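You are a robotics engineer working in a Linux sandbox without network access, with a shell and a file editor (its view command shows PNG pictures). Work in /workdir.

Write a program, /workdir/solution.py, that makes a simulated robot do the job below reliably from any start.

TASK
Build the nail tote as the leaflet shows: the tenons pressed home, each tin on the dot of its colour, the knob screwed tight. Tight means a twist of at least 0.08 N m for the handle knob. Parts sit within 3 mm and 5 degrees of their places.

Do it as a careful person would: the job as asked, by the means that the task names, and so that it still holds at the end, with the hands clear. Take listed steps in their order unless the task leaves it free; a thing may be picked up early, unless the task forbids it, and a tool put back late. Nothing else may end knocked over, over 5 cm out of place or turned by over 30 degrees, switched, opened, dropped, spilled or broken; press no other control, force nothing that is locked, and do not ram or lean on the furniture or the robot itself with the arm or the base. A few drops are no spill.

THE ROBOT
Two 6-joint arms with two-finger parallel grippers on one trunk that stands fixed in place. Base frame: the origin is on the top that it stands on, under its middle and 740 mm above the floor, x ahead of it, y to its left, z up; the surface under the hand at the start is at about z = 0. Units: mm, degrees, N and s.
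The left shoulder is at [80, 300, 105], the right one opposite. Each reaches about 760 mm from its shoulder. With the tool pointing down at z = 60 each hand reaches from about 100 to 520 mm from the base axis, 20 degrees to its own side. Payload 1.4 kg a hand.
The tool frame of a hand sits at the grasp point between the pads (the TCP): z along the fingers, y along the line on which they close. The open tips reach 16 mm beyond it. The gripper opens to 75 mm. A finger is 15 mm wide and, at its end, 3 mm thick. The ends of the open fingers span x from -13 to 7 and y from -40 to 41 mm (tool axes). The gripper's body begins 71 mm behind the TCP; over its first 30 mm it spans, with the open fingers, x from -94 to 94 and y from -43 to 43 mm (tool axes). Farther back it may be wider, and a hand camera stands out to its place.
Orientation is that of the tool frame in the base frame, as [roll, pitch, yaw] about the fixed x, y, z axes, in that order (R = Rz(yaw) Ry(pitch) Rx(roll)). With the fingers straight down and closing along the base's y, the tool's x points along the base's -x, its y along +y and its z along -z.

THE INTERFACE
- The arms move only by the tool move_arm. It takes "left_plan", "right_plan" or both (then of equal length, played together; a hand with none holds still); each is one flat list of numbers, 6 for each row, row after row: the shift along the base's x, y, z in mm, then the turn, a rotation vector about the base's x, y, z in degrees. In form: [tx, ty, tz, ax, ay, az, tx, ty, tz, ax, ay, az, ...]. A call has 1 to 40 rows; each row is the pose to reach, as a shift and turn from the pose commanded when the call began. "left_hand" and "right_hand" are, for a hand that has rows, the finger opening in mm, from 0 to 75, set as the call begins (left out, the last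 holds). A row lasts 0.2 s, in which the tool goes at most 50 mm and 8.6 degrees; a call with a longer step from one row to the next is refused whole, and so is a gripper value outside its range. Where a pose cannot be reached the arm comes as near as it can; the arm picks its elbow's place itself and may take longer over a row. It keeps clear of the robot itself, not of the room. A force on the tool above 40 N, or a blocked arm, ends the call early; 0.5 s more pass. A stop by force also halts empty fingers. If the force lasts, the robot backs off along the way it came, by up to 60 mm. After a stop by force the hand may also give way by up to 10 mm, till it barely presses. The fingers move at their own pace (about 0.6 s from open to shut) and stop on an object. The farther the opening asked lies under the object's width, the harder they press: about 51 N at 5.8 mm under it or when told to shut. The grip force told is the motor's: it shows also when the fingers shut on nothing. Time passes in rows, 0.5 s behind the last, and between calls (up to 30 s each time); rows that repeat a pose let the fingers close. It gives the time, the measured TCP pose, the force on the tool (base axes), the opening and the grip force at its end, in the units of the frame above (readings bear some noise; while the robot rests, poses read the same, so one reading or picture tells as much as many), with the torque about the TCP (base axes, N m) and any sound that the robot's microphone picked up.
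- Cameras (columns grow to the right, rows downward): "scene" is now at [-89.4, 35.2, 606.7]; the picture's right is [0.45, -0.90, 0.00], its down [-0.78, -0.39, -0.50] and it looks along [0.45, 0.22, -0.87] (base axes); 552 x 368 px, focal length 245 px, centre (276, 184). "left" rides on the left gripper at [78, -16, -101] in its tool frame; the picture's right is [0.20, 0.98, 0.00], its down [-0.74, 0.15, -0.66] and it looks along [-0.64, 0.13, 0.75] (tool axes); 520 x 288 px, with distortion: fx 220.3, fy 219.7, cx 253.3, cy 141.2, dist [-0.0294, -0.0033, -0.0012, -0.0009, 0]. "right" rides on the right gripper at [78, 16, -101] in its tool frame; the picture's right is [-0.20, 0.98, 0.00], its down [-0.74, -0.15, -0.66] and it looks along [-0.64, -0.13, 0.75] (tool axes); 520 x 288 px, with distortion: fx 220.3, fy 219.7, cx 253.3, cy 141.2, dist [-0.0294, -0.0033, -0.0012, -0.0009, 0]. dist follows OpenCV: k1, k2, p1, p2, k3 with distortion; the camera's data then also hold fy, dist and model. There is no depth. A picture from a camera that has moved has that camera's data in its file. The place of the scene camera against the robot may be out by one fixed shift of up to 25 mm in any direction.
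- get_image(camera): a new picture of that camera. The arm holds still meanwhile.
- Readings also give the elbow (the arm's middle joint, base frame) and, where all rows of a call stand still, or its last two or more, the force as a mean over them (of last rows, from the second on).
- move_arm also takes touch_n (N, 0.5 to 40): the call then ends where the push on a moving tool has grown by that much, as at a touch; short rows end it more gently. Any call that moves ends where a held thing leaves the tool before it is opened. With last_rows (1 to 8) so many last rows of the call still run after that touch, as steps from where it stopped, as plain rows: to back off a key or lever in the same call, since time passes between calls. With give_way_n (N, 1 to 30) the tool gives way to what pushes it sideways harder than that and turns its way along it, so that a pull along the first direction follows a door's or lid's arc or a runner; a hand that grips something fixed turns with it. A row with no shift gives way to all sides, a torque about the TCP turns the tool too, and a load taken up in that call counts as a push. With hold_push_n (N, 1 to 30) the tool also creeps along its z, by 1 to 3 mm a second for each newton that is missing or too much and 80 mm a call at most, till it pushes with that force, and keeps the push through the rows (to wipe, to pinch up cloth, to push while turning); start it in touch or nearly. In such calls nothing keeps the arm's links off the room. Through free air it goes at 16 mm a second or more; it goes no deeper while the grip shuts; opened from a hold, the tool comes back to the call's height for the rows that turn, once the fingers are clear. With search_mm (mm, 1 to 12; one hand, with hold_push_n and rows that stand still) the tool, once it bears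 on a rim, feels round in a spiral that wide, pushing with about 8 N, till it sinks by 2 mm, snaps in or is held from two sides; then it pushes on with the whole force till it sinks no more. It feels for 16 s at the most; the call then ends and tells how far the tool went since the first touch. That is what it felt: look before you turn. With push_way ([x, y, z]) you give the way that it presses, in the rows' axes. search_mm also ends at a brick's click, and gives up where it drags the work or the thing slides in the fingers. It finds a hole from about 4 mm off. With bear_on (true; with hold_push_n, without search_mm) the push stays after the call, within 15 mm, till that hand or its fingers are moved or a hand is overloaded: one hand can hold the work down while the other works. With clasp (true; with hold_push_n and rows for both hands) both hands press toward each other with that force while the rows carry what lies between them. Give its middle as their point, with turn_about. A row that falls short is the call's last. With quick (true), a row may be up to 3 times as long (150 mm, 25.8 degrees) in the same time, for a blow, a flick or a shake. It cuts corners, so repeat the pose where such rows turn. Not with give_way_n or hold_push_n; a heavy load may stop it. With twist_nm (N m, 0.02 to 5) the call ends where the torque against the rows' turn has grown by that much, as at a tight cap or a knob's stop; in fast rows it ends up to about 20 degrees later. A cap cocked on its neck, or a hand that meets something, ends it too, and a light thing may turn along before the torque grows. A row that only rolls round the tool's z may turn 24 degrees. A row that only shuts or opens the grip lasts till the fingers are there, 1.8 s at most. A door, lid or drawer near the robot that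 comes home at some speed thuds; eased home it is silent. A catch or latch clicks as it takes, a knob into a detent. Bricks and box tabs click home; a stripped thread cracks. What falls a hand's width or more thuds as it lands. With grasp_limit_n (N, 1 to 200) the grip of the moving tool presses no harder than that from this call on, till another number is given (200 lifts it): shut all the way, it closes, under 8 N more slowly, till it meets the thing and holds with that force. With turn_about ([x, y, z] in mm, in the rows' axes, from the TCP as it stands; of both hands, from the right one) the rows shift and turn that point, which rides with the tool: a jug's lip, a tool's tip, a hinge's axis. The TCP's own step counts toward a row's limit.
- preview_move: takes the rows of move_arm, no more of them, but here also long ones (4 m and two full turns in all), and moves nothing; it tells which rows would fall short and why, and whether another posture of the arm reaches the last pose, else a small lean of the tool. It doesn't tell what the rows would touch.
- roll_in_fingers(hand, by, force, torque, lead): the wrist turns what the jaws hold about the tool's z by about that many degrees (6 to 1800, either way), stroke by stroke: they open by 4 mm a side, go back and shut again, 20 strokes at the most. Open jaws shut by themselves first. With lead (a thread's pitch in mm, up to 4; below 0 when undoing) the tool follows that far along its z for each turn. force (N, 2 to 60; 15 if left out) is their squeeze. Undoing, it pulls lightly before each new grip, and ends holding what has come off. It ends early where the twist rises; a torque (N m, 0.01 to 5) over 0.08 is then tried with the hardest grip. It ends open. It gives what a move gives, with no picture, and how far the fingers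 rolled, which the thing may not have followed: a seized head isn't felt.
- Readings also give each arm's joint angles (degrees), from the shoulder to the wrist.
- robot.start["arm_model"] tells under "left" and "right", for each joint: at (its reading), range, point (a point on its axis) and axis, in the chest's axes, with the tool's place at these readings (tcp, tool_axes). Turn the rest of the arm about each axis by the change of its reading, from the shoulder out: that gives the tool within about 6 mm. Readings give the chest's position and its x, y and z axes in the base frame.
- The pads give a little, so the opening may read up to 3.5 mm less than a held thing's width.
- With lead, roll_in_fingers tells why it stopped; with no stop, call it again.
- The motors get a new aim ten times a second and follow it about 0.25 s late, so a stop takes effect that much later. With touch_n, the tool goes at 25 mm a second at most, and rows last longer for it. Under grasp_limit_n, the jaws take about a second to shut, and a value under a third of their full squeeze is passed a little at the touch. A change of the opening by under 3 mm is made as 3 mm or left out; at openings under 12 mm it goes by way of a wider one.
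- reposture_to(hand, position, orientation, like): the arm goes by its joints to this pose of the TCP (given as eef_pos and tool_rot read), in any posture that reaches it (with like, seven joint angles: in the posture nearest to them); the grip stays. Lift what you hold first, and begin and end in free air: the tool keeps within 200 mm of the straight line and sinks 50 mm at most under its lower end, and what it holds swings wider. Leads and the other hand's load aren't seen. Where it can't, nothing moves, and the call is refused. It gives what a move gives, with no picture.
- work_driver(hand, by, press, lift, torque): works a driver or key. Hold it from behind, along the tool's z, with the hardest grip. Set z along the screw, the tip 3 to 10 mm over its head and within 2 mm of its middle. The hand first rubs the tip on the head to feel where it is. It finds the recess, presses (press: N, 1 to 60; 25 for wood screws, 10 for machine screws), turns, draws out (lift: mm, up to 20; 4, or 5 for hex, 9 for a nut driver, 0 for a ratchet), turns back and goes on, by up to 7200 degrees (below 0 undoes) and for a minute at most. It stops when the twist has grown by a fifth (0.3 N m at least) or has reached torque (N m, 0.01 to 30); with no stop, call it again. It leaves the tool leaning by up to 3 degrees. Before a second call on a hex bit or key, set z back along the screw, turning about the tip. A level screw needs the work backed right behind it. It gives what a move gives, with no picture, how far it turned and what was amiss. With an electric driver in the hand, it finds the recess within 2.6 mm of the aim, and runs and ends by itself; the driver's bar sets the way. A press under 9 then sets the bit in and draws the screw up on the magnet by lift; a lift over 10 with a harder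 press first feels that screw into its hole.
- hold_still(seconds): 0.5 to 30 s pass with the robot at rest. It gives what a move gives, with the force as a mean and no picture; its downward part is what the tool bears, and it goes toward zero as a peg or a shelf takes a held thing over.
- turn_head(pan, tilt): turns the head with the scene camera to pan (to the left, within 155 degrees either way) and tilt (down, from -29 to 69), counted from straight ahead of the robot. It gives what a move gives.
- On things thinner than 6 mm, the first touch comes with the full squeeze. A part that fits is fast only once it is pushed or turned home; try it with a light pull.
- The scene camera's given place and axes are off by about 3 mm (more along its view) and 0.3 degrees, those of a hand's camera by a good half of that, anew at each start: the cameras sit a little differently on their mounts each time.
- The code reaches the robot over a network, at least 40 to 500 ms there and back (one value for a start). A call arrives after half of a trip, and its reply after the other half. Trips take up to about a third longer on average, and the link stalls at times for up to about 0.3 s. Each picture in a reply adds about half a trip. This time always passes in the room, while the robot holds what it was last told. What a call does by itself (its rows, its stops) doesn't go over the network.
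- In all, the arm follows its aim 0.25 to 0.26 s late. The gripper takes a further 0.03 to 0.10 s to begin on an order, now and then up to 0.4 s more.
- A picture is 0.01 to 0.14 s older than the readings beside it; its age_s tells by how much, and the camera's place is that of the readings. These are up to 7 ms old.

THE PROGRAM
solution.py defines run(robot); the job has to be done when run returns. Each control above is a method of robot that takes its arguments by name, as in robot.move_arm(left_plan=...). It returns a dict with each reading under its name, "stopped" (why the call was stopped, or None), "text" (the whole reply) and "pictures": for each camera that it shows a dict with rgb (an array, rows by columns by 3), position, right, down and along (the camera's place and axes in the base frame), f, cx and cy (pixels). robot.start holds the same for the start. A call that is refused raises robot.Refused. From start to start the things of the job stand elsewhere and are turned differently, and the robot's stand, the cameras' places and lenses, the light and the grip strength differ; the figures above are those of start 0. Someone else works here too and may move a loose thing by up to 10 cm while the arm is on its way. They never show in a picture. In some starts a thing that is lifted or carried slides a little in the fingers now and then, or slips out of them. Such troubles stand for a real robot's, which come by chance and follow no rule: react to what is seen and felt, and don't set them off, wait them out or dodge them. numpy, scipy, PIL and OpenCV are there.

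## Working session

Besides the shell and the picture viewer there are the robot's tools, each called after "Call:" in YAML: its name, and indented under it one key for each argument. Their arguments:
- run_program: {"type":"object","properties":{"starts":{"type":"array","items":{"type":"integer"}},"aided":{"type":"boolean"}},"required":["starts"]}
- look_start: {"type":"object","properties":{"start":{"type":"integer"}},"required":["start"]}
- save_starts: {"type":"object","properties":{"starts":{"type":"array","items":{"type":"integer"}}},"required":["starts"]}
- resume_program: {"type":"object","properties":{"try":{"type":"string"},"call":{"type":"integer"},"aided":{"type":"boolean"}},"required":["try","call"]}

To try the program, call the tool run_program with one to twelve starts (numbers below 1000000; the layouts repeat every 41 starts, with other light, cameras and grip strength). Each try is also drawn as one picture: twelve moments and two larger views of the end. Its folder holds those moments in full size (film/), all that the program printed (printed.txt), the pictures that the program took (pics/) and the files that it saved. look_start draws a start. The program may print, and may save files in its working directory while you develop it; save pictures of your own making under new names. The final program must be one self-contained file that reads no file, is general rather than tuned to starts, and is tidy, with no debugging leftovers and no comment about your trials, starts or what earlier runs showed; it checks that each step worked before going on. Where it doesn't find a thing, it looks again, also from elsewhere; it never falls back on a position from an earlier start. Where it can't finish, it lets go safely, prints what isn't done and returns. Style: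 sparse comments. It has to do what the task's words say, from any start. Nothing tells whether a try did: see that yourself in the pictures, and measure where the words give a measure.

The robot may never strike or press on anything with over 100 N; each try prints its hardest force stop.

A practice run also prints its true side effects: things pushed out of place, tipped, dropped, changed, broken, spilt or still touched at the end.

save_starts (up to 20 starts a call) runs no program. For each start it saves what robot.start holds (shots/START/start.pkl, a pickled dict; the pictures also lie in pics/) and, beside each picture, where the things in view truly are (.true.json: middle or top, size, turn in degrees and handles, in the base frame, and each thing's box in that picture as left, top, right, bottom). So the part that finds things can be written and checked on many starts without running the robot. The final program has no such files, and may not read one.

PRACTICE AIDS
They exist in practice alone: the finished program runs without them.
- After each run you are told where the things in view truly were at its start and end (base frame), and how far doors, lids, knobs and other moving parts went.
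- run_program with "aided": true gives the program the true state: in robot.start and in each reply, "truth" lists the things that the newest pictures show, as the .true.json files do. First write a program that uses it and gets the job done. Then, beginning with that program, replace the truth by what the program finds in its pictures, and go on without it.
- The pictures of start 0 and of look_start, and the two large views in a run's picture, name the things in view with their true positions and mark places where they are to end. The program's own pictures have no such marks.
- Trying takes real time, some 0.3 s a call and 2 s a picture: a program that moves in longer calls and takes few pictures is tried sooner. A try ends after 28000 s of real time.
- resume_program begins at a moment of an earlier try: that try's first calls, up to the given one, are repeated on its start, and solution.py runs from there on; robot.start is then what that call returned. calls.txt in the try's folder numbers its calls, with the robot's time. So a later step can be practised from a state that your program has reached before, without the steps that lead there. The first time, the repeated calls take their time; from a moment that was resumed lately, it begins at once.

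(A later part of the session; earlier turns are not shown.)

```bash
cd /workdir/dev; cat src/a_geom.py src/b_shapes.py src/c_vision.py
```

```text
"""Builds the nail tote: floor, cross dividers, ends, long divider, sides, tins, rod, knob.

Lengths are in mm, angles in degrees, poses are 4 x 4 matrices in the base frame.
"""
import contextlib
import itertools

import cv2
import numpy as np


# ---------------------------------------------------------------- geometry

UP = np.array([0.0, 0.0, 1.0])


def rotv(v):
    return cv2.Rodrigues(np.radians(np.asarray(v, float)))[0]


def vrot(R):
    v = np.array([R[2, 1] - R[1, 2], R[0, 2] - R[2, 0], R[1, 0] - R[0, 1]]) / 2
    s, c = np.linalg.norm(v), (np.trace(R) - 1) / 2
    if s < 1e-6:
        return np.degrees(v if c > 0 else cv2.Rodrigues(R)[0].ravel())
    return np.degrees(v * np.arctan2(s, c) / s)


def about(axis, angle):
    a, i, j = np.radians(angle), (axis + 1) % 3, (axis + 2) % 3
    R = np.zeros(np.shape(a) + (3, 3))
    R[..., axis, axis] = 1
    R[..., i, i] = R[..., j, j] = np.cos(a)
    R[..., j, i] = np.sin(a)
    R[..., i, j] = -R[..., j, i]
    return R


def Rx(a):
    return about(0, a)


def Ry(a):
    return about(1, a)


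def Rz(a):
    return about(2, a)


def pose(R=np.eye(3), p=(0, 0, 0)):
    T = np.zeros(R.shape[:-2] + (4, 4))
    T[..., :3, :3], T[..., :3, 3], T[..., 3, 3] = R, p, 1
    return T


def shift(x, y, z):
    return pose(p=(x, y, z))


def back_turn(R):
    return np.swapaxes(R, -1, -2)


def inv(T):
    R = back_turn(T[..., :3, :3])
    return pose(R, -(R @ T[..., :3, 3:])[..., 0])


def nudge(v):
    return pose(rotv(v[3:]), v[:3])


def offset(T):
    return np.r_[T[:3, 3], vrot(T[:3, :3])]


def apply(T, P):
    return np.asarray(P, float) @ T[:3, :3].T + T[:3, 3]


def norm(v):
    return np.linalg.norm(v, axis=-1)


def unit(v):
    return v / np.maximum(norm(v), 1e-9)[..., None]


def wrap(a, period=360):
    return (a + period / 2) % period - period / 2


def heading(v):
    return np.degrees(np.arctan2(v[..., 1], v[..., 0]))


def blend(A, B, t):
    turn = rotv(t * vrot(B[:3, :3] @ A[:3, :3].T))
    return pose(turn @ A[:3, :3], A[:3, 3] + t * (B[:3, 3] - A[:3, 3]))


def down(yaw=0.0, tilt=0.0):
    """Fingers down, the camera looking toward yaw; tilt swings the fingers that way."""
    return Rz(yaw) @ Ry(-tilt) @ np.diag([-1.0, 1.0, -1.0])


# ---------------------------------------------------------------- arm kinematics

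SIGN, OTHER = {"left": 1, "right": -1}, {"left": "right", "right": "left"}
UPPER_ARM, FOREARM, FOREARM_BEND, WRIST = 264.0, 252.2, 13.78, 74.0
HAND = np.array([44.0, 0.0, 165.7])
LIMITS = np.array([[-148, 173], [-88, 118], [24, 175], [-88, 88], [2, 178], [-118, 118]], float)


def arm_base(side):
    return np.array([60.0, 300.0 * SIGN[side], 105.0])


def links(side, q):
    """The tool's pose, and the places of shoulder, elbow and both wrist joints."""
    s, q = SIGN[side], np.moveaxis(q, -1, 0)
    A = Rz(-s * q[0])
    shoulder = arm_base(side) + A[..., 0] * 20
    elbow = shoulder + (A @ Ry(q[1]))[..., 2] * UPPER_ARM
    wrist = elbow + (A @ Ry(q[1] + q[2] - FOREARM_BEND))[..., 2] * FOREARM
    B = A @ Ry(q[1] + q[2] + q[3])
    knuckle = wrist + B[..., 2] * WRIST
    R = B @ Rx(-s * (q[4] - 90)) @ Rz(-s * q[5])
    return pose(R, knuckle + R @ HAND), (shoulder, elbow, wrist, knuckle)


def fk(side, q):
    return links(side, q)[0]


def ik(side, T):
    """Joint angles for a tool pose; the elbow comes out straight where the pose is too far."""
    s, R = SIGN[side], T[..., :3, :3]
    w = T[..., :3, 3] - R @ HAND - arm_base(side)
    swing = heading(w)
    R = Rz(-swing) @ R
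    pitch = (heading(R[..., ::-2, 2]) + 60) % 360 - 60
    bend = np.degrees(np.arcsin(np.clip(-R[..., 1, 2], -1, 1)))
    u = np.stack([w[..., 2], norm(w[..., :2]) - 20], -1) - Ry(pitch)[..., ::-2, 2] * WRIST
    e = np.arccos(np.clip((norm(u) ** 2 - UPPER_ARM ** 2 - FOREARM ** 2) / (2 * UPPER_ARM * FOREARM), -1, 1))
    q1 = heading(u) - np.degrees(np.arctan2(FOREARM * np.sin(e), UPPER_ARM + FOREARM * np.cos(e)))
    q2 = np.degrees(e) + FOREARM_BEND
    roll = heading((Rx(-bend) @ Ry(-pitch) @ R)[..., 0])
    return np.stack([-s * swing, q1, q2, pitch - q1 - q2, 90 - s * bend, -s * roll], -1)


def slack(q):
    """Degrees left to the nearest joint limit; a straight elbow and a wrist over the arm's base count as limits too."""
    pitches = np.radians(np.cumsum(q[..., 1:4], -1) - [0, FOREARM_BEND, 0])
    outreach = 20 + np.sin(pitches) @ [UPPER_ARM, FOREARM, WRIST]
    spare = np.minimum((q - LIMITS[:, 0]) * [1, 1, 0.4, 1, 1, 1], LIMITS[:, 1] - q).min(-1)
    return np.minimum(spare, (outreach - 90) / 5)


def jacobian(side, q):
    """Shift (mm) and turn (degrees) of the TCP, in base axes, for each degree of each joint."""
    T, (shoulder, elbow, wrist, knuckle) = links(side, q)
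    s = SIGN[side]
    B = Rz(-s * q[0]) @ Ry(q[1] + q[2] + q[3])
    axes = np.array([[0, 0, -s], B[:, 1], B[:, 1], B[:, 1], -s * B[:, 0], -s * T[:3, 2]])
    points = np.array([arm_base(side), shoulder, elbow, wrist, knuckle, knuckle])
    return np.vstack([np.radians(np.cross(axes, T[:3, 3] - points)).T, axes.T])


def burden(side, q):
    """The torque (N m) that the arm's own weight puts on each joint."""
    T, (shoulder, elbow, wrist, knuckle) = links(side, q)
    B = Rz(-SIGN[side] * q[0]) @ Ry(q[1] + q[2] + q[3])
    at = np.array([(shoulder + elbow) / 2, (elbow + wrist) / 2, (wrist + knuckle) / 2, knuckle + 60 * T[:3, 2]])
    weight = np.array([13.0, 10.0, 4.4, 10.0])
    joints = zip((shoulder, elbow, wrist, knuckle), (B[:, 1],) * 3 + (-SIGN[side] * B[:, 0],))
    torque = [weight[k:] @ (at[k:] - p) @ [a[1], -a[0], 0] / 1000 for k, (p, a) in enumerate(joints)]
    return np.r_[0, torque, 0]


def sag(side, q):
    return burden(side, q) * [0, 0.04, 0.05, 0.14, 0.12, 0]


# ---------------------------------------------------------------- the parts

class Solid:
    """A body made from a flat outline, in its own frame, with points along its edges.

    An edge of kind 0 shows only as a silhouette, 1 is a crease, 2 a flat mark. The faces that meet there have
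    the normals n1, n2 and reach as far as w1, w2.
    """

    def __init__(self, frame, box, loops, edges):
        self.frame, self.back, self.box = frame, inv(frame), np.array(box, float)
        self.corner = np.min(loops[0], 0) - 20
        mask = np.zeros(np.ceil((np.max(loops[0], 0) + 20 - self.corner) * 2).astype(int)[::-1], np.uint8)
        for k, loop in enumerate(loops):
            cv2.fillPoly(mask, [np.round((loop - self.corner) * 32).astype(np.int32)], int(k == 0), shift=4)
        self.field = (cv2.distanceTransform(1 - mask, cv2.DIST_L2, 5) - cv2.distanceTransform(mask, cv2.DIST_L2, 5)) / 2
        rows = []
        for a, b, *faces, kind in edges:
            length = norm(b - a)
            n = max(1, round(length / 2.5))
            rows += [np.r_[a + (b - a) * (k + 0.5) / n, unit(b - a), np.ravel(faces), kind, length / n] for k in range(n)]
        rows = np.array(rows)
        self.points, self.kind, self.step = apply(frame, rows[:, :3]), rows[:, 18], rows[:, 19]
        self.way, self.n1, self.n2, self.w1, self.w2 = (rows[:, k:k + 3] @ frame[:3, :3].T for k in range(3, 18, 3))
        self.corners = apply(frame, list(itertools.product(*self.box.T)))
        ticks = (np.linspace(a, b, int((b - a) / 18) + 2) for a, b in self.box.T)
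        grid = apply(frame, list(itertools.product(*ticks)))
        self.bulk = np.r_[grid[self.distance(grid) < 1], self.points[::len(self.points) // 43 + 1]]

    def flat_distance(self, P):
        cell = (P - self.corner) * 2
        inside = np.clip(cell, 0, np.array(self.field.shape[::-1]) - 1)
        index = np.round(inside).astype(int)
        return self.field[index[..., 1], index[..., 0]] + 0.4 * norm(cell - inside)

    def hides(self, eye, P):
        """Which of the points the body hides from the eye."""
        ray, out = unit(P - eye), np.zeros(len(P), bool)
        way = ray @ self.frame[:3, :3]
        t = (self.box[:, None] - apply(self.back, eye)) / np.where(abs(way) < 1e-9, 1e-9, way)
        t0, t1 = np.maximum(t.min(0).max(1), 0), np.minimum(t.max(0).min(1), norm(P - eye) - 1)
        i = np.flatnonzero(t0 < t1)
        if len(i):
            t = t0[i, None] + (t1 - t0)[i, None] * np.linspace(0.03, 0.97, 14)
            out[i] = (self.distance(eye + ray[i, None] * t[..., None]) < -1).any(1)
        return out


class Prism(Solid):
    """An outline drawn out along z."""

    def __init__(self, outline, low, high, frame=np.eye(4), holes=(), marks=()):
        loops, edges = [np.array(outline, float), *(hole[::-1] for hole in holes)], []
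        for loop in loops:
            for a, b, c in self.runs(loop):
                n1, n2 = np.cross(unit(b - a), UP), np.cross(unit(c - b), UP)
                edges += [(a + z * UP, b + z * UP, n1, s * UP, s * (low - high) * UP, -15 * n1, 1)
                          for z, s in ((low, -1), (high, 1))]
                edges.append((b + low * UP, b + high * UP, n1, n2, a - b, c - b, n1 @ n2 < 0.8))
        edges += [(a + high * UP, b + high * UP, UP, UP, UP, UP, 2) for loop in marks for a, b, _ in self.runs(loop)]
        super().__init__(frame, [[*loops[0].min(0), low], [*loops[0].max(0), high]], loops, edges)

    @staticmethod
    def runs(loop):
        loop = np.c_[loop, np.zeros(len(loop))]
        return zip(loop, np.roll(loop, -1, 0), np.roll(loop, -2, 0))

    def distance(self, P):
        P = apply(self.back, P)
        flat, tall = self.flat_distance(P[..., :2]), np.maximum(self.box[0, 2] - P[..., 2], P[..., 2] - self.box[1, 2])
        return np.where((flat > 0) & (tall > 0), np.hypot(flat, tall), np.maximum(flat, tall))


class Lathe(Solid):
    """A profile of (radius, z) turned about z; where it runs straight through a point, that ring is a mark."""

    def __init__(self, profile, frame=np.eye(4)):
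        profile, edges = np.array(profile, float), []
        line = np.insert(profile, 1, 0, 1)
        before, after = Rz(-4.5), Rz(4.5)
        for a, b, c in zip(line, line[1:], line[2:]):
            n1, n2 = np.cross([0, 1, 0], unit(b - a)), np.cross([0, 1, 0], unit(c - b))
            kind = 2 if n1 @ n2 > 0.999 else n1 @ n2 < 0.6
            facet = [(before @ b, after @ b, n1, n2, a - b, c - b, kind)]
            facet += [(after @ b, after @ c, n2, after @ after @ n2, UP, UP, 0)] * int(c[0] > 0)
            edges += [(*(np.array(edge[:6]) @ R), edge[6]) for edge in facet for R in Rz(np.arange(0, 360, 9))]
        (radius, high), low = profile.max(0), profile[:, 1].min()
        super().__init__(frame, [[-radius, -radius, low], [radius, radius, high]],
                         [np.r_[profile, profile[::-1] * [-1, 1]]], edges)

    def distance(self, P):
        P = apply(self.back, P)
        return self.flat_distance(np.stack([norm(P[..., :2]), P[..., 2]], -1))


def circle(r, x=0.0, y=0.0, n=40):
    a = np.arange(n) * 2 * np.pi / n
    return np.c_[x + r * np.cos(a), y + r * np.sin(a)]


def rectangle(w, h, x=0.0, y=0.0):
    return np.array([[-w, -h], [w, -h], [w, h], [-w, h]]) / 2 + [x, y]


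def block(length, width, low, high):
    return Prism(rectangle(length, width), low, high)


def panel(half, thickness, holes=()):
    """An upright board, x along it and z up, from the right half of its outline."""
    outline = list(half) + [(-x, z) for x, z in half[::-1]]
    return Prism(outline, -thickness / 2, thickness / 2, pose(Rx(90)), holes)


def notch(x, width, mouth, way=1):
    a, b = x - way * width / 2, x + way * width / 2
    return [(a, mouth), (a, 20), (b, 20), (b, mouth)]


# The tote's own frame lies in the middle of the floor's top face, with x toward the knob.
FLOOR_TOP, CROSS_X, END_X, SIDE_Y, ROD_Z = 14.0, 31.0, 96.0, 58.0, 130.0
TIN_RADIUS, TIN_HEIGHT = 20.0, 58.0
DOTS = {"white": (-62.5, 29), "black": (0, 29), "orange": (62.5, 29),
        "red": (-62.5, -29), "yellow": (0, -29), "blue": (62.5, -29)}
SLOTS = [rectangle(width, 60, s * x) for x, width in ((CROSS_X, 8), (END_X, 12)) for s in (-1, 1)]
FOOT = [(30, -12), (30, 0), (72, 0), (72, 40)] + notch(SIDE_Y, 8.8, 40, -1)
SHAPES = {
    "floor": Prism(rectangle(235.5, 149.5), -FLOOR_TOP, 0, marks=[circle(11, *at, n=24) for at in DOTS.values()] + SLOTS),
    "cross": panel(FOOT + [(4.3, 40), (4.3, 20)], 8),
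    "end": panel(FOOT + [(46, 40), (23, 120), (20, 144), (9, 154)], 12, [circle(8.5, 0, ROD_Z, 24)]),
    "long": panel(notch(CROSS_X, 8.8, 0) + [(89, 0), (89, 40)], 8),
    "side": panel(notch(CROSS_X, 8.8, 0) + notch(END_X, 12.8, 0) + [(115, 0), (115, 40)], 8),
    "rod": Lathe([(0, -113), (13, -113), (13, -103), (8, -103), (8, 102), (7, 103), (3.6, 103), (3.6, 111), (0, 113)],
                 pose(Ry(90))),
    "tin": Lathe([(0, 0), *((TIN_RADIUS, z) for z in (0, 10, 34.5, TIN_HEIGHT)), (0, TIN_HEIGHT)]),
    "knob": Lathe([(0, 0), (14, 0), (14, 12), (13.2, 15), (11.4, 17.6), (8.4, 19.9), (4.5, 21.4), (0, 22)]),
}

WEIGHT = {"floor": 3.0, "end": 1.5, "tin": 1.5, "cross": 0.5, "long": 0.5, "side": 0.6}

# The racks and the leaflet stand together, in a frame at the middle of the long divider's rack.
RACKED = {"long": pose(Rz(-90), [0, 0, 4]), "side 1": pose(Rz(-90), [40, 0, 4]), "side 2": pose(Rz(-90), [80, 0, 4]),
          "cross 1": shift(-125, 207, 16), "cross 2": shift(-125, 249, 16), "end 1": shift(-125, 291, 16),
          "end 2": shift(-125, 333, 16), "rod": pose(Rz(-90), [24, 250, 22])}
FIXTURES = [("rails", block(122, 160, 0, 20), shift(40, 0, 0)), ("rails", block(100, 170, 0, 20), shift(-125, 270, 0)),
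            ("cradle", panel([(55, 3), (55, 22), (65, 22), (65, 0)], 28), pose(Rz(90), [24, 255, 0])),
            ("other kit", block(40, 230, 0, 30), shift(10, -450, 0)),
            ("other kit", block(260, 300, 0, 50), shift(-10, -660, 0))]
FIXTURES += [("board", block(40, width, 0, 320), pose(Ry(22), [134, y, -8]))
             for y, width in ((15, 430), (-565, 440), (600, 440))]
# ---------------------------------------------------------------- pictures

class View:
    """One picture, with its lens and the camera's pose as it was read."""

    def __init__(self, camera, picture):
        self.camera, self.rgb = camera, np.ascontiguousarray(picture["rgb"])
        self.height, self.width = self.rgb.shape[:2]
        u, _, v = np.linalg.svd(np.array([picture[k] for k in ("right", "down", "along")], float).T)
        self.read = pose(u @ v, picture["position"])
        self.focal = np.array([picture["f"], picture.get("fy", picture["f"])], float)
        self.centre = np.array([picture["cx"], picture["cy"]]) - 0.5
        self.lens = np.array(picture.get("dist", np.zeros(5)), float)
        self.image = self.rgb.astype(np.float32)
        self.image *= np.clip(150 / max(np.percentile(self.image.max(2), 60), 1), 0.8, 2.5)
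        self.free = np.zeros((self.height, self.width), np.uint8)
        self.free[3:-3, 3:-3] = 1
        self.slopes = {}

    def pixel(self, P):
        xy = P[..., :2] / np.maximum(P[..., 2:], 1.0)
        x, y = xy[..., 0], xy[..., 1]
        k1, k2, p1, p2 = self.lens[:4]
        r = np.minimum(x * x + y * y, 2.6)
        gain = 1 + r * (k1 + r * k2)
        bent = [x * gain + 2 * p1 * x * y + p2 * (r + 2 * x * x), y * gain + 2 * p2 * x * y + p1 * (r + 2 * y * y)]
        return np.stack(bent, -1) * self.focal + self.centre

    def ray(self, uv):
        uv = np.asarray(uv, float)
        P = np.concatenate([(uv - self.centre) / self.focal, np.ones(uv.shape[:-1] + (1,))], -1)
        for _ in range(5):
            P[..., :2] += (uv - self.pixel(P)) / self.focal
        return P

    @staticmethod
    def sample(image, uv):
        grid = uv.reshape(len(uv), -1, 2).astype(np.float32)
        out = cv2.remap(image, grid[..., 0], grid[..., 1], cv2.INTER_LINEAR, borderMode=cv2.BORDER_CONSTANT)
        return out.reshape(uv.shape[:-1] + image.shape[2:])

    def mask(self, P):
        """Leaves out what lies behind the hull of these points, given in the camera's axes."""
        if P[:, 2].max() > 15:
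            uv = self.pixel(np.maximum(P, [-np.inf, -np.inf, 15]))
            hull = cv2.convexHull(np.round(np.clip(uv, -3000, 3000)).astype(np.int32))
            cv2.fillConvexPoly(self.free, hull, 0)
            cv2.polylines(self.free, [hull], True, 0, 7)

    def edges(self, uv, normal, reach):
        """Places and strengths of the colour steps along each normal."""
        s = np.arange(-reach - 1, reach + 1.01, 0.5)
        line = uv[:, None] + normal[:, None] * s[:, None]
        across = normal[:, None, ::-1] * [-1, 1]
        profile = sum(self.sample(self.image, line + k * across) for k in (-1, 0, 1)) / 3
        step = norm(profile[:, 2:] - profile[:, :-2])
        a, b, c = step[:, :-2], step[:, 1:-1], step[:, 2:]
        peak = (b > a) & (b >= c) & (b > 7)
        place = s[2:-2] + peak * 0.25 * (a - c) / np.minimum(a - 2 * b + c, -1e-6)
        return place, peak * np.minimum(b / 35, 1)

    def edginess(self, uv, normal, blur):
        """From 0 to 1: how plainly an edge with this normal runs near each pixel."""
        if blur not in self.slopes:
            smooth = cv2.GaussianBlur(self.image, (0, 0), 0.7)
            gx, gy = (cv2.Sobel(smooth, cv2.CV_32F, k, 1 - k) / 8 for k in (1, 0))
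            xx, xy, yy = (gx * gx).sum(2), (gx * gy).sum(2), (gy * gy).sum(2)
            field = np.dstack([xx - yy, 2 * xy]) / (xx + yy + 150)[..., None] * self.free[..., None]
            self.slopes[blur] = cv2.GaussianBlur(field, (0, 0), blur)
        f = self.sample(self.slopes[blur], uv)
        nx, ny = normal[..., 0], normal[..., 1]
        return f[..., 0] * (nx * nx - ny * ny) + f[..., 1] * 2 * nx * ny


def gripper_hulls(opening):
    """Corner points of both fingers and of the gripper's body, in the tool frame."""
    finger = np.array([[6, 0, 16], [-7, 0, 16], [6, 3, 16], [-7, 3, 16], [7, 0, -66], [7, 26, -66], [7, 21, -44],
                       [-45, 0, -30], [-60, 0, -66], [-60, 20, -66]]) + [0, opening / 2, 0]
    body = [[x, y, z] for x in (-94, 8) for y in (-50, 50) for z in (-62, -85)]
    return [finger, finger * [1, -1, 1], np.array(body, float)]


class FingerOutline:
    """The silhouette of a hand's fingers in its own camera, at the tool's pose T."""

    LINES = [([6.3, 3.1, 13], [6.2, 6.15, -4], 7), ([6.45, 9.05, -16], [6.5, 18.2, -38], 10),
             ([-9.6, -0.25, 10], [-36.5, 1.3, -20], 14), ([5.5, 0.5, 16.1], [5.5, 2.5, 16.1], 2)]

    def __init__(self, opening, T):
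        rows = []
        for (a, b, n), s in itertools.product(self.LINES, (1, -1)):
            a, b = ((np.array(p) + [0, opening / 2, 0]) * [1, s, 1] for p in (a, b))
            rows += [np.r_[a + (b - a) * t, a + (b - a) * (t + 0.01)] for t in (np.arange(n) + 1) / (n + 1)]
        rows = np.array(rows)
        self.points, self.ahead, self.weight = apply(T, rows[:, :3]), apply(T, rows[:, 3:]), np.ones(len(rows))


class Outline:
    """The edge points of a shape that a camera can see, in the camera's axes."""

    def __init__(self, view, shape, T, blockers):
        look = inv(T)[:3, 3] - shape.points
        front1, front2 = (look * shape.n1).sum(1) > 0, (look * shape.n2).sum(1) > 0
        i = np.flatnonzero((front1 != front2) | (front1 & front2 & (shape.kind > 0)))
        P = apply(T, shape.points[i])
        ahead = P + shape.way[i] @ T[:3, :3].T * 0.2
        uv = view.pixel(P)
        along = view.pixel(ahead) - uv
        normal = unit(along)[:, ::-1] * [-1, 1]
        spans = [abs(((view.pixel(P + w[i] @ T[:3, :3].T) - uv) * normal).sum(1)) for w in (shape.w1, shape.w2)]
        crease = front1[i] & front2[i] & (shape.kind[i] == 1)
        weight = np.minimum(norm(along) * 5 * shape.step[i] / 3, 1) * np.where(crease, 0.6, 1)
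        keep = (P[:, 2] > 25) & ~(crease & (np.minimum(*spans) < 2.5)) & (weight > 0.05)
        rows = np.c_[P, ahead, weight][keep & (uv > 0).all(1) & (uv < [view.width, view.height]).all(1)]
        if len(rows):
            rows = rows[view.sample(view.free, view.pixel(rows[:, :3])) > 0]
        for solid, frame in blockers:
            if len(rows):
                back = inv(frame)
                rows = rows[~solid.hides(back[:3, 3], apply(back, rows[:, :3]))]
        self.points, self.ahead, self.weight = rows[:, :3], rows[:, 3:6], rows[:, 6]
```

```bash
cd /workdir/dev; cat src/d_world.py src/e_room.py
```

```text
# ---------------------------------------------------------------- what is known

class World:
    """A Kalman filter over the poses of all things and the errors of arms and cameras.

    Each node has six unknowns. A thing's pose is kept in the frame of its parent: the table (None),
    the floor of the tote, or the hand that holds it.
    """

    PLAY = np.array([0.2, 0.05, 0.0, 0.04, 0.13, 0.15])
    WOBBLE = np.array([0.15, 0.12, 0.12, 0.15, 0.2, 0.2])

    def __init__(self):
        self.index, self.P = {}, np.zeros((0, 0))
        self.value, self.parent, self.kind = {}, {}, {}
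        self.joints, self.opening, self.mount = {}, {}, {}
        self.shunned = {side: [] for side in SIGN}
        self.put("head", np.eye(4), [11, 11, 11, 0, 0, 0])
        self.put("scene", np.eye(4), [2, 2, 4, 0.35, 0.35, 0.35])
        for side in SIGN:
            self.put(side + " base", np.eye(4), [14, 8, 3, 0.9, 0.9, 0.5])
            self.put(side + " camera", np.eye(4), [1.3, 1.3, 2.3, 0.15, 0.15, 0.15])
            self.put(side + " zero", np.zeros(6), [0.8, 0.8, 1.2, 2.8, 1.8, 1.8])
            self.put(side + " wobble", np.zeros(6), self.WOBBLE)

    def put(self, name, value, sigma, parent=None, kind=None):
        if name not in self.index:
            self.index[name] = slice(len(self.P), len(self.P) + 6)
            self.P = np.pad(self.P, (0, 6))
        i = self.index[name]
        self.P[i], self.P[:, i] = 0, 0
        self.value[name], self.parent[name] = value, parent
        self.doubt(name, sigma)
        if kind:
            self.kind[name] = kind

    def doubt(self, name, sigma):
        i = self.index[name]
        self.P[i, i] += np.diag(np.square(sigma)) + 1e-6 * np.eye(6)

    def doubt_in_hand(self, name, sigma):
        """Adds doubt along and about the axes of the tool that holds the thing."""
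        i, T = self.index[name], self.value[name]
        A = np.array([offset(inv(T) @ nudge(0.01 * e) @ T) / 0.01 for e in np.eye(6)]).T * sigma
        self.P[i, i] += A @ A.T

    def hang(self, name, parent, sigma, T=None):
        T = self.where(name) if T is None else T
        self.put(name, inv(self.where(parent)) @ T, sigma, parent)

    def solids(self):
        things = [(name, SHAPES[kind], self.where(name)) for name, kind in self.kind.items()]
        return things + [(name, solid, self.where("racks") @ T) for name, solid, T in FIXTURES if "racks" in self.index]

    def load(self, side):
        return next((name for name in self.kind if self.parent[name] == side), None)

    def arm_moved(self, side, q, lag, opening):
        """New joint readings: the part of the error that belongs to one posture fades."""
        joints = q + sag(side, q) - self.PLAY * np.tanh(3 * lag)
        if side in self.joints:
            moved = abs(joints - self.joints[side])
            keep = np.exp(-np.minimum(moved, 0.5) / 2 - moved.max() / 25)
            i = self.index[side + " wobble"]
            self.P[i] *= keep[:, None]
            self.P[:, i] *= keep
            self.doubt(side + " wobble", self.WOBBLE * np.sqrt(1 - keep ** 2))
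            self.value[side + " wobble"] = self.value[side + " wobble"] * keep
        self.joints[side], self.opening[side] = joints, opening

    def base(self, side):
        at = shift(*arm_base(side))
        return at @ self.value[side + " base"] @ inv(at)

    def where(self, name):
        if name is None:
            return np.eye(4)
        if name in SIGN:
            return self.base(name) @ fk(name, self.joints[name] + self.value[name + " zero"]
                                        + self.value[name + " wobble"])
        return self.where(self.parent[name]) @ self.value[name]

    def eye(self, view):
        if view.camera == "scene":
            return self.value["head"] @ view.read @ self.value["scene"]
        return self.where(view.camera) @ self.mount[view.camera] @ self.value[view.camera + " camera"]

    def chain(self, name):
        if name in SIGN:
            return [name + " base", name + " zero", name + " wobble"]
        return [name] + self.chain(self.parent[name]) if name else []

    def correct(self, name, d):
        v = self.value[name]
        self.value[name] = v + d if v.ndim == 1 else v @ nudge(d)

    def slope(self, nodes, function):
        """How a pose, given by function, shifts and turns for each unknown."""
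        A, back = np.zeros((6, len(self.P))), inv(function())
        for name in set(nodes):
            kept = self.value[name]
            for k in range(6):
                self.correct(name, np.eye(6)[k] * 0.01)
                A[:, self.index[name].start + k] = offset(function() @ back) / 0.01
                self.value[name] = kept
        return A

    def spread(self, name, frame):
        """The standard errors of a thing's pose against another, along its own axes."""
        A = self.slope(self.chain(name) + self.chain(frame), lambda: inv(self.where(name)) @ self.where(frame))
        return np.sqrt(np.diag(A @ self.P @ A.T))

    def outlines(self, view, names):
        back = inv(self.eye(view))
        blockers = [(solid, back @ T) for _, solid, T in self.solids()]
        return {name: Outline(view, SHAPES[self.kind[name]], back @ self.where(name), blockers) for name in names}

    def observe(self, view, names, surprises=()):
        """Fits the edges of these things to the picture. Returns, for each, the share that matched.

        A surprise is a thing that may have moved more than the filter expects; it has to earn its place.
        """
        seen = {k: o for k, o in self.outlines(view, names).items() if o.weight.sum() > 6}
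        if not seen:
            return {}
        calm, fits = self.P, [EdgeFit(self, view, seen)]
        for name in surprises:
            moved = [k for k in seen if name in self.chain(k)]
            if moved:
                self.P = calm.copy()
                self.unsettle(name, 5.0)
                fits.append(EdgeFit(self, view, seen))
                fits[-1].score -= 5 + 0.04 * sum(seen[k].weight.sum() for k in moved)
        self.P = calm
        return self.accept(max(fits, key=lambda fit: fit.score), 0.3)

    def unsettle(self, name, size):
        """A held thing may slide between the pads, any other on the table."""
        if self.parent[name] in SIGN:
            self.doubt_in_hand(name, size * np.array([1, 0.03, 1, 0.08, 0.8, 0.08]))
        else:
            self.doubt(name, size * np.array([1, 1, 0, 0, 0, 0.5]))

    def observe_fingers(self, view):
        """Finds how a hand's camera sits on its mount. The view must not be masked yet."""
        side = view.camera
        fingers = FingerOutline(self.opening[side], inv(self.eye(view)) @ self.where(side))
        return self.accept(EdgeFit(self, view, {side: fingers}), 0.4)

    def accept(self, fit, least):
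        if fit.cover < least:
            return {}
        for name, i in self.index.items():
            self.correct(name, fit.root[i] @ fit.z)
        P = fit.P - fit.root @ (np.eye(len(fit.z)) - np.linalg.inv(fit.H)) @ fit.root.T
        self.P = (P + P.T) / 2
        return fit.shares


class EdgeFit:
    """Moves the outlines of some things onto the edges of one picture, as far as the filter allows."""

    def __init__(self, world, view, seen):
        self.view, self.P = view, world.P
        own = ["head", "scene"] if view.camera == "scene" else world.chain(view.camera) + [view.camera + " camera"]
        A = np.vstack([world.slope(own + world.chain(k), lambda k=k: inv(world.eye(view)) @ world.where(k))
                       for k in seen])
        variance, axes = np.linalg.eigh(A @ world.P @ A.T)
        use = variance > 1e-7
        self.root = world.P @ A.T @ axes[:, use] / np.sqrt(variance[use])
        self.moves = (A @ self.root).reshape(len(seen), 6, -1)
        self.owner = np.concatenate([np.full(len(o.weight), k) for k, o in enumerate(seen.values())])
        self.points, self.ahead, self.weight = (np.concatenate([getattr(o, field) for o in seen.values()])
                                                for field in ("points", "ahead", "weight"))
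        starts, reach = self.guesses()
        self.score, self.z, match, self.H = max((self.descend(z, reach) for z in starts), key=lambda r: r[0])
        self.cover = np.average(match, weights=self.weight)
        self.shares = {name: np.average(match[self.owner == k], weights=self.weight[self.owner == k])
                       for k, name in enumerate(seen)}

    def project(self, z):
        """Pixels, edge normals and the pixels' slopes against z."""
        P, Q = self.points.copy(), self.ahead.copy()
        for k, move in enumerate(self.moves):
            i, T = self.owner == k, nudge(move @ z)
            P[i], Q[i] = apply(T, P[i]), apply(T, Q[i])
        uv = self.view.pixel(P)
        normal = unit(self.view.pixel(Q) - uv)[:, ::-1] * [-1, 1]
        D = np.stack([self.view.pixel(P + 0.1 * e) - uv for e in np.eye(3)], -1) / 0.1
        D = np.concatenate([D, np.radians(np.cross(P[:, None], D))], -1)
        return uv, normal, D @ self.moves[self.owner]

    def guesses(self):
        """Starting points: a grid along the least certain directions, best matches first."""
        uv, normal, D = self.project(np.zeros(self.root.shape[1]))
        J = (D * normal[..., None]).sum(1)
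        variance, axes = np.linalg.eigh(J.T @ (J * self.weight[:, None]) / self.weight.sum())
        size = np.sqrt(np.maximum(variance[::-1], 0))
        wide = min(int((size > 1.2).sum()), 3)
        out = [np.zeros(len(size))]
        if wide:
            step = max(1.5, np.prod(6 * size[:wide] / 3500 ** (1 / wide)) ** (1 / wide))
            ticks = [np.arange(-np.ceil(3 * s / step), np.ceil(3 * s / step) + 1) * step / s for s in size[:wide]]
            grid = np.array(list(itertools.product(*ticks)))
            grid = grid[norm(grid) < 3.8]
            Z = grid @ axes[:, ::-1][:, :wide].T
            i = np.unique(np.searchsorted(np.cumsum(self.weight), np.linspace(0, self.weight.sum() - 0.01, 300)))
            rest = norm(size[wide:])
            blur = float(np.clip(round(max(step / 1.5, rest)), 1, 4))
            score = self.view.edginess(uv[i] + np.einsum("nak,gk->gna", D[i], Z), normal[i], blur).mean(1)
            score -= 0.002 * norm(grid) ** 2
            for _ in range(4):
                k = score.argmax()
                out.append(Z[k])
                score[norm((grid - grid[k]) * size[:wide]) < 2.2 * step] = -9
            return out, float(np.clip(2 * max(step, rest) + 1, 3, 10))
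        return out, float(np.clip(3 * norm(size), 2, 5))

    def descend(self, z, reach):
        for reach in [r for r in (reach, reach / 1.6, reach / 2.5) if r > 1.7] + [1.5, 1.2]:
            uv, normal, D = self.project(z)
            J = (D * normal[..., None]).sum(1)
            place, strength = self.view.edges(uv, normal, np.ceil(reach) + 1)
            strength *= self.view.sample(self.view.free, uv)[:, None]
            start, rows = z, np.arange(len(uv))
            for _ in range(3):
                miss = place - (J @ (z - start))[:, None]
                match = strength / (1 + (miss / (0.6 * reach)) ** 2) ** 2
                k = match.argmax(1)
                w = match[rows, k] * self.weight * 2.5 / max(1.0, reach / 1.5) ** 2
                H = J.T @ (J * w[:, None]) + np.eye(len(z))
                z = z + np.linalg.solve(H, J.T @ (w * miss[rows, k]) - z)
        return match[rows, k] @ self.weight - 0.4 * z @ z, z, match[rows, k], H


# ---------------------------------------------------------------- keeping clear

PARKED = {side: pose(down(55 * s, 25), [170, 470 * s, 235]) for side, s in SIGN.items()}


def hand_balls(side, opening):
    """Balls (x, y, z, radius) that fill a hand, in its tool frame."""
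    balls = []
    for z in (14.5, 9, 2, -6, -15, -26, -39, -53):
        r = np.interp(-z, [-16, 4, 16, 38, 60], [3, 6, 9, 18, 26]) / 2
        back = np.interp(-z, [-14, 20, 62], [-9, -37, -90])
        for x in np.linspace(back + r, 6.5 - r, 4):
            balls += [[x, s * (opening / 2 + r), z, r] for s in (-1, 1)]
    wide = max(43, opening / 2 + 14) - 8
    balls += [[x, y * wide, z, 8] for x in np.linspace(-86, 0, 5) for y in (-1, -0.5, 0, 0.5, 1) for z in (-71, -93)]
    balls += [[-44, 0, z, 31] for z in (-115, -140)]
    lens = np.array([80, -16 * SIGN[side], -104])
    balls += [[*((1 - t) * np.array([-15, 0, -116]) + t * lens - [0, 0, 6 * t]), 7] for t in np.linspace(0, 0.85, 7)]
    return np.array(balls + [[*lens, 20]], float)


class Room:
    """The free space around one arm and what it holds, with everything else as it stands now.

    Things named in without are left out; the other arm, if named there, counts as parked.
    """

    MAST = np.array([[0, 0, 20, 62], [0, 0, 70, 58], [-5, 0, 140, 45], [-20, 0, 210, 40], [-35, 0, 280, 40],
                     [-50, 0, 350, 40], [-65, 0, 420, 40], [-80, 0, 500, 60], [-90, 0, 600, 90]], float)
    FAR, CRUISE = 40.0, 72.0

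    def __init__(self, world, side, opening=None, without=(), loaded=True, berth=28):
        self.side, self.base, self.shunned = side, world.base(side), world.shunned[side]
        self.hand = hand_balls(side, world.opening[side] if opening is None else opening)
        load = world.load(side)
        if load and loaded:
            bulk = SHAPES[world.kind[load]].bulk
            self.hand = np.r_[self.hand, np.c_[apply(world.value[load], bulk), np.zeros(len(bulk))]]
        self.solids = []
        for name, solid, T in world.solids():
            if name != load and name not in without:
                corners = apply(T, solid.corners)
                self.solids.append((solid, inv(T), corners.min(0) - self.FAR, corners.max(0) + self.FAR))
        self.robot = np.r_[self.MAST, [[*arm_base(s)[:2], z, 58] for s in SIGN for z in (20, 70, 120)]]
        self.robot = np.r_[self.robot, self.arm_balls(world, OTHER[side], OTHER[side] in without) + [0, 0, 0, berth]]

    @classmethod
    def arm_balls(cls, world, side, parked=False):
        hand = hand_balls(side, world.opening[side])
        q = ik(side, inv(world.base(side)) @ (PARKED[side] if parked else world.where(side)))
        return np.column_stack(cls.balls(side, world.base(side), np.r_[hand[hand[:, 3] > 10], hand[::3]], q))

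    @staticmethod
    def balls(side, base, hand, q):
        T, (shoulder, elbow, wrist, knuckle) = links(side, q)
        limbs = [elbow + (shoulder - elbow) * t for t in (0, 0.25, 0.5)]
        limbs += [wrist + (elbow - wrist) * t for t in (0, 0.2, 0.4, 0.6, 0.8)] + [knuckle]
        points = np.concatenate([hand[:, :3] @ back_turn(T[..., :3, :3]) + T[..., None, :3, 3],
                                 np.stack(limbs, -2)], -2)
        return apply(base, points), np.r_[hand[:, 3], [45, 40, 40, 48, 40, 40, 40, 45, 65]]

    def gaps(self, q, fine=False):
        """For each set of true joint angles: the least gap to any thing, and to the table.

        With fine, gaps at the fingertips count for more, as these can be placed exactly.
        """
        points, radii = self.balls(self.side, self.base, self.hand, q)
        P, r = points.reshape(-1, 3), np.broadcast_to(radii, points.shape[:-1]).ravel()
        gap = np.full(len(P), self.FAR)
        x, y, z = np.ascontiguousarray(P.T)
        for solid, back, low, high in self.solids:
            i = np.flatnonzero(z - r < high[2])
            i = i[(x[i] + r[i] > low[0]) & (x[i] - r[i] < high[0])]
            i = i[(y[i] + r[i] > low[1]) & (y[i] - r[i] < high[1])]
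            if len(i):
                gap[i] = np.minimum(gap[i], solid.distance(apply(back, P[i])) - r[i])
        few = np.flatnonzero((np.arange(len(radii)) % 3 == 0) | (radii > 10))
        A, B = points[..., few, :], self.robot[:, :3]
        apart = np.sqrt(np.maximum((A * A).sum(-1)[..., None] + (B * B).sum(1) - 2 * A @ B.T, 0))
        apart = (apart - self.robot[:, 3] - radii[few, None]).min((-1, -2))
        gain = np.r_[np.interp(self.hand[:, 2], [-55, -10, 10], [1, 3, 4]), np.ones(9)] if fine else 1
        gap, height = gap.reshape(points.shape[:-1]) * gain, (points[..., 2] - radii) * gain
        return np.minimum(gap.min(-1), apart), height.min(-1)

    def spare(self, P):
        """How far these points are from all things."""
        gaps = [solid.distance(apply(back, P)) for solid, back, _, _ in self.solids]
        return np.min(gaps + [norm(P - ball[:3]) - ball[3] for ball in self.robot], 0)

    def joints(self, T):
        return ik(self.side, inv(self.base) @ T)

    def ease(self, *stages):
        """How well the arm takes each run of tool poses: the least of its gaps in mm and its slack in like measure."""
        Q = self.joints(np.array(stages))
        ease = np.array(np.minimum(3 * slack(Q).min(0) - 3, self.FAR))
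        for q in self.shunned:
            ease = np.minimum(ease, abs(Q - q).max(-1).min(0) - 4)
        for q in Q:
            if (ease > 0).any():
                gap, height = self.gaps(q[ease > 0], True)
                ease[ease > 0] = np.minimum(ease[ease > 0], np.minimum(gap, 2 * height))
        return ease

    def route(self, start, goal, margin=22.0):
        """A smooth path between two postures, bent away from whatever is near, and the gap it has to spare."""
        t = np.linspace(0, 1, 26)[:, None]
        t = t * t * (3 - 2 * t) * 0.4 + t * 0.6
        bends = np.c_[3 * t * (1 - t) ** 2, 3 * t * t * (1 - t)]
        straight, (end_gaps, end_heights) = start + (goal - start) * t, self.gaps(np.array([start, goal]))
        room = min(2.0, slack(start), slack(goal))

        def judge(pulls):
            Q = straight + bends @ pulls
            tools = fk(self.side, Q)[..., :3, 3]
            away = np.stack([norm(tools - tools[:, :1]), norm(tools - tools[:, -1:])], -1)
            gap, height = self.gaps(Q)
            short = np.maximum(np.minimum((end_gaps + 0.2 * away).min(-1), margin) - gap,
                               (np.minimum((end_heights + 0.4 * away).min(-1), self.CRUISE) - height) / 2)
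            short = np.maximum(short, 0) + 5 * np.maximum(room - slack(Q), 0)
            length = norm(np.diff(tools, axis=1)).sum(1) + 2 * norm(np.diff(Q, axis=1)).sum(1)
            return length + 12 * short.sum(1) + 60 * short.max(1), short.max(1), np.minimum(gap, height).min(1)

        random = np.random.default_rng(0)
        best = np.zeros((2, 6))
        cost, short, gap = (v[0] for v in judge(best[None]))
        for k in range(50):
            if short < 1 + k / 6:
                break
            size = np.array([22, 25, 22, 28, 18, 25]) * random.choice([0.15, 0.4, 1.0], (20, 1, 1))
            pulls = best * (k > 2) + size * (random.normal(size=(20, 2, 6)) + random.normal(size=(20, 1, 6)))
            results = judge(pulls)
            i = results[0].argmin()
            if results[0][i] < cost:
                best, (cost, short, gap) = pulls[i], (v[i] for v in results)
        return straight + bends @ best, gap - min(*end_gaps, *end_heights, 10)
```

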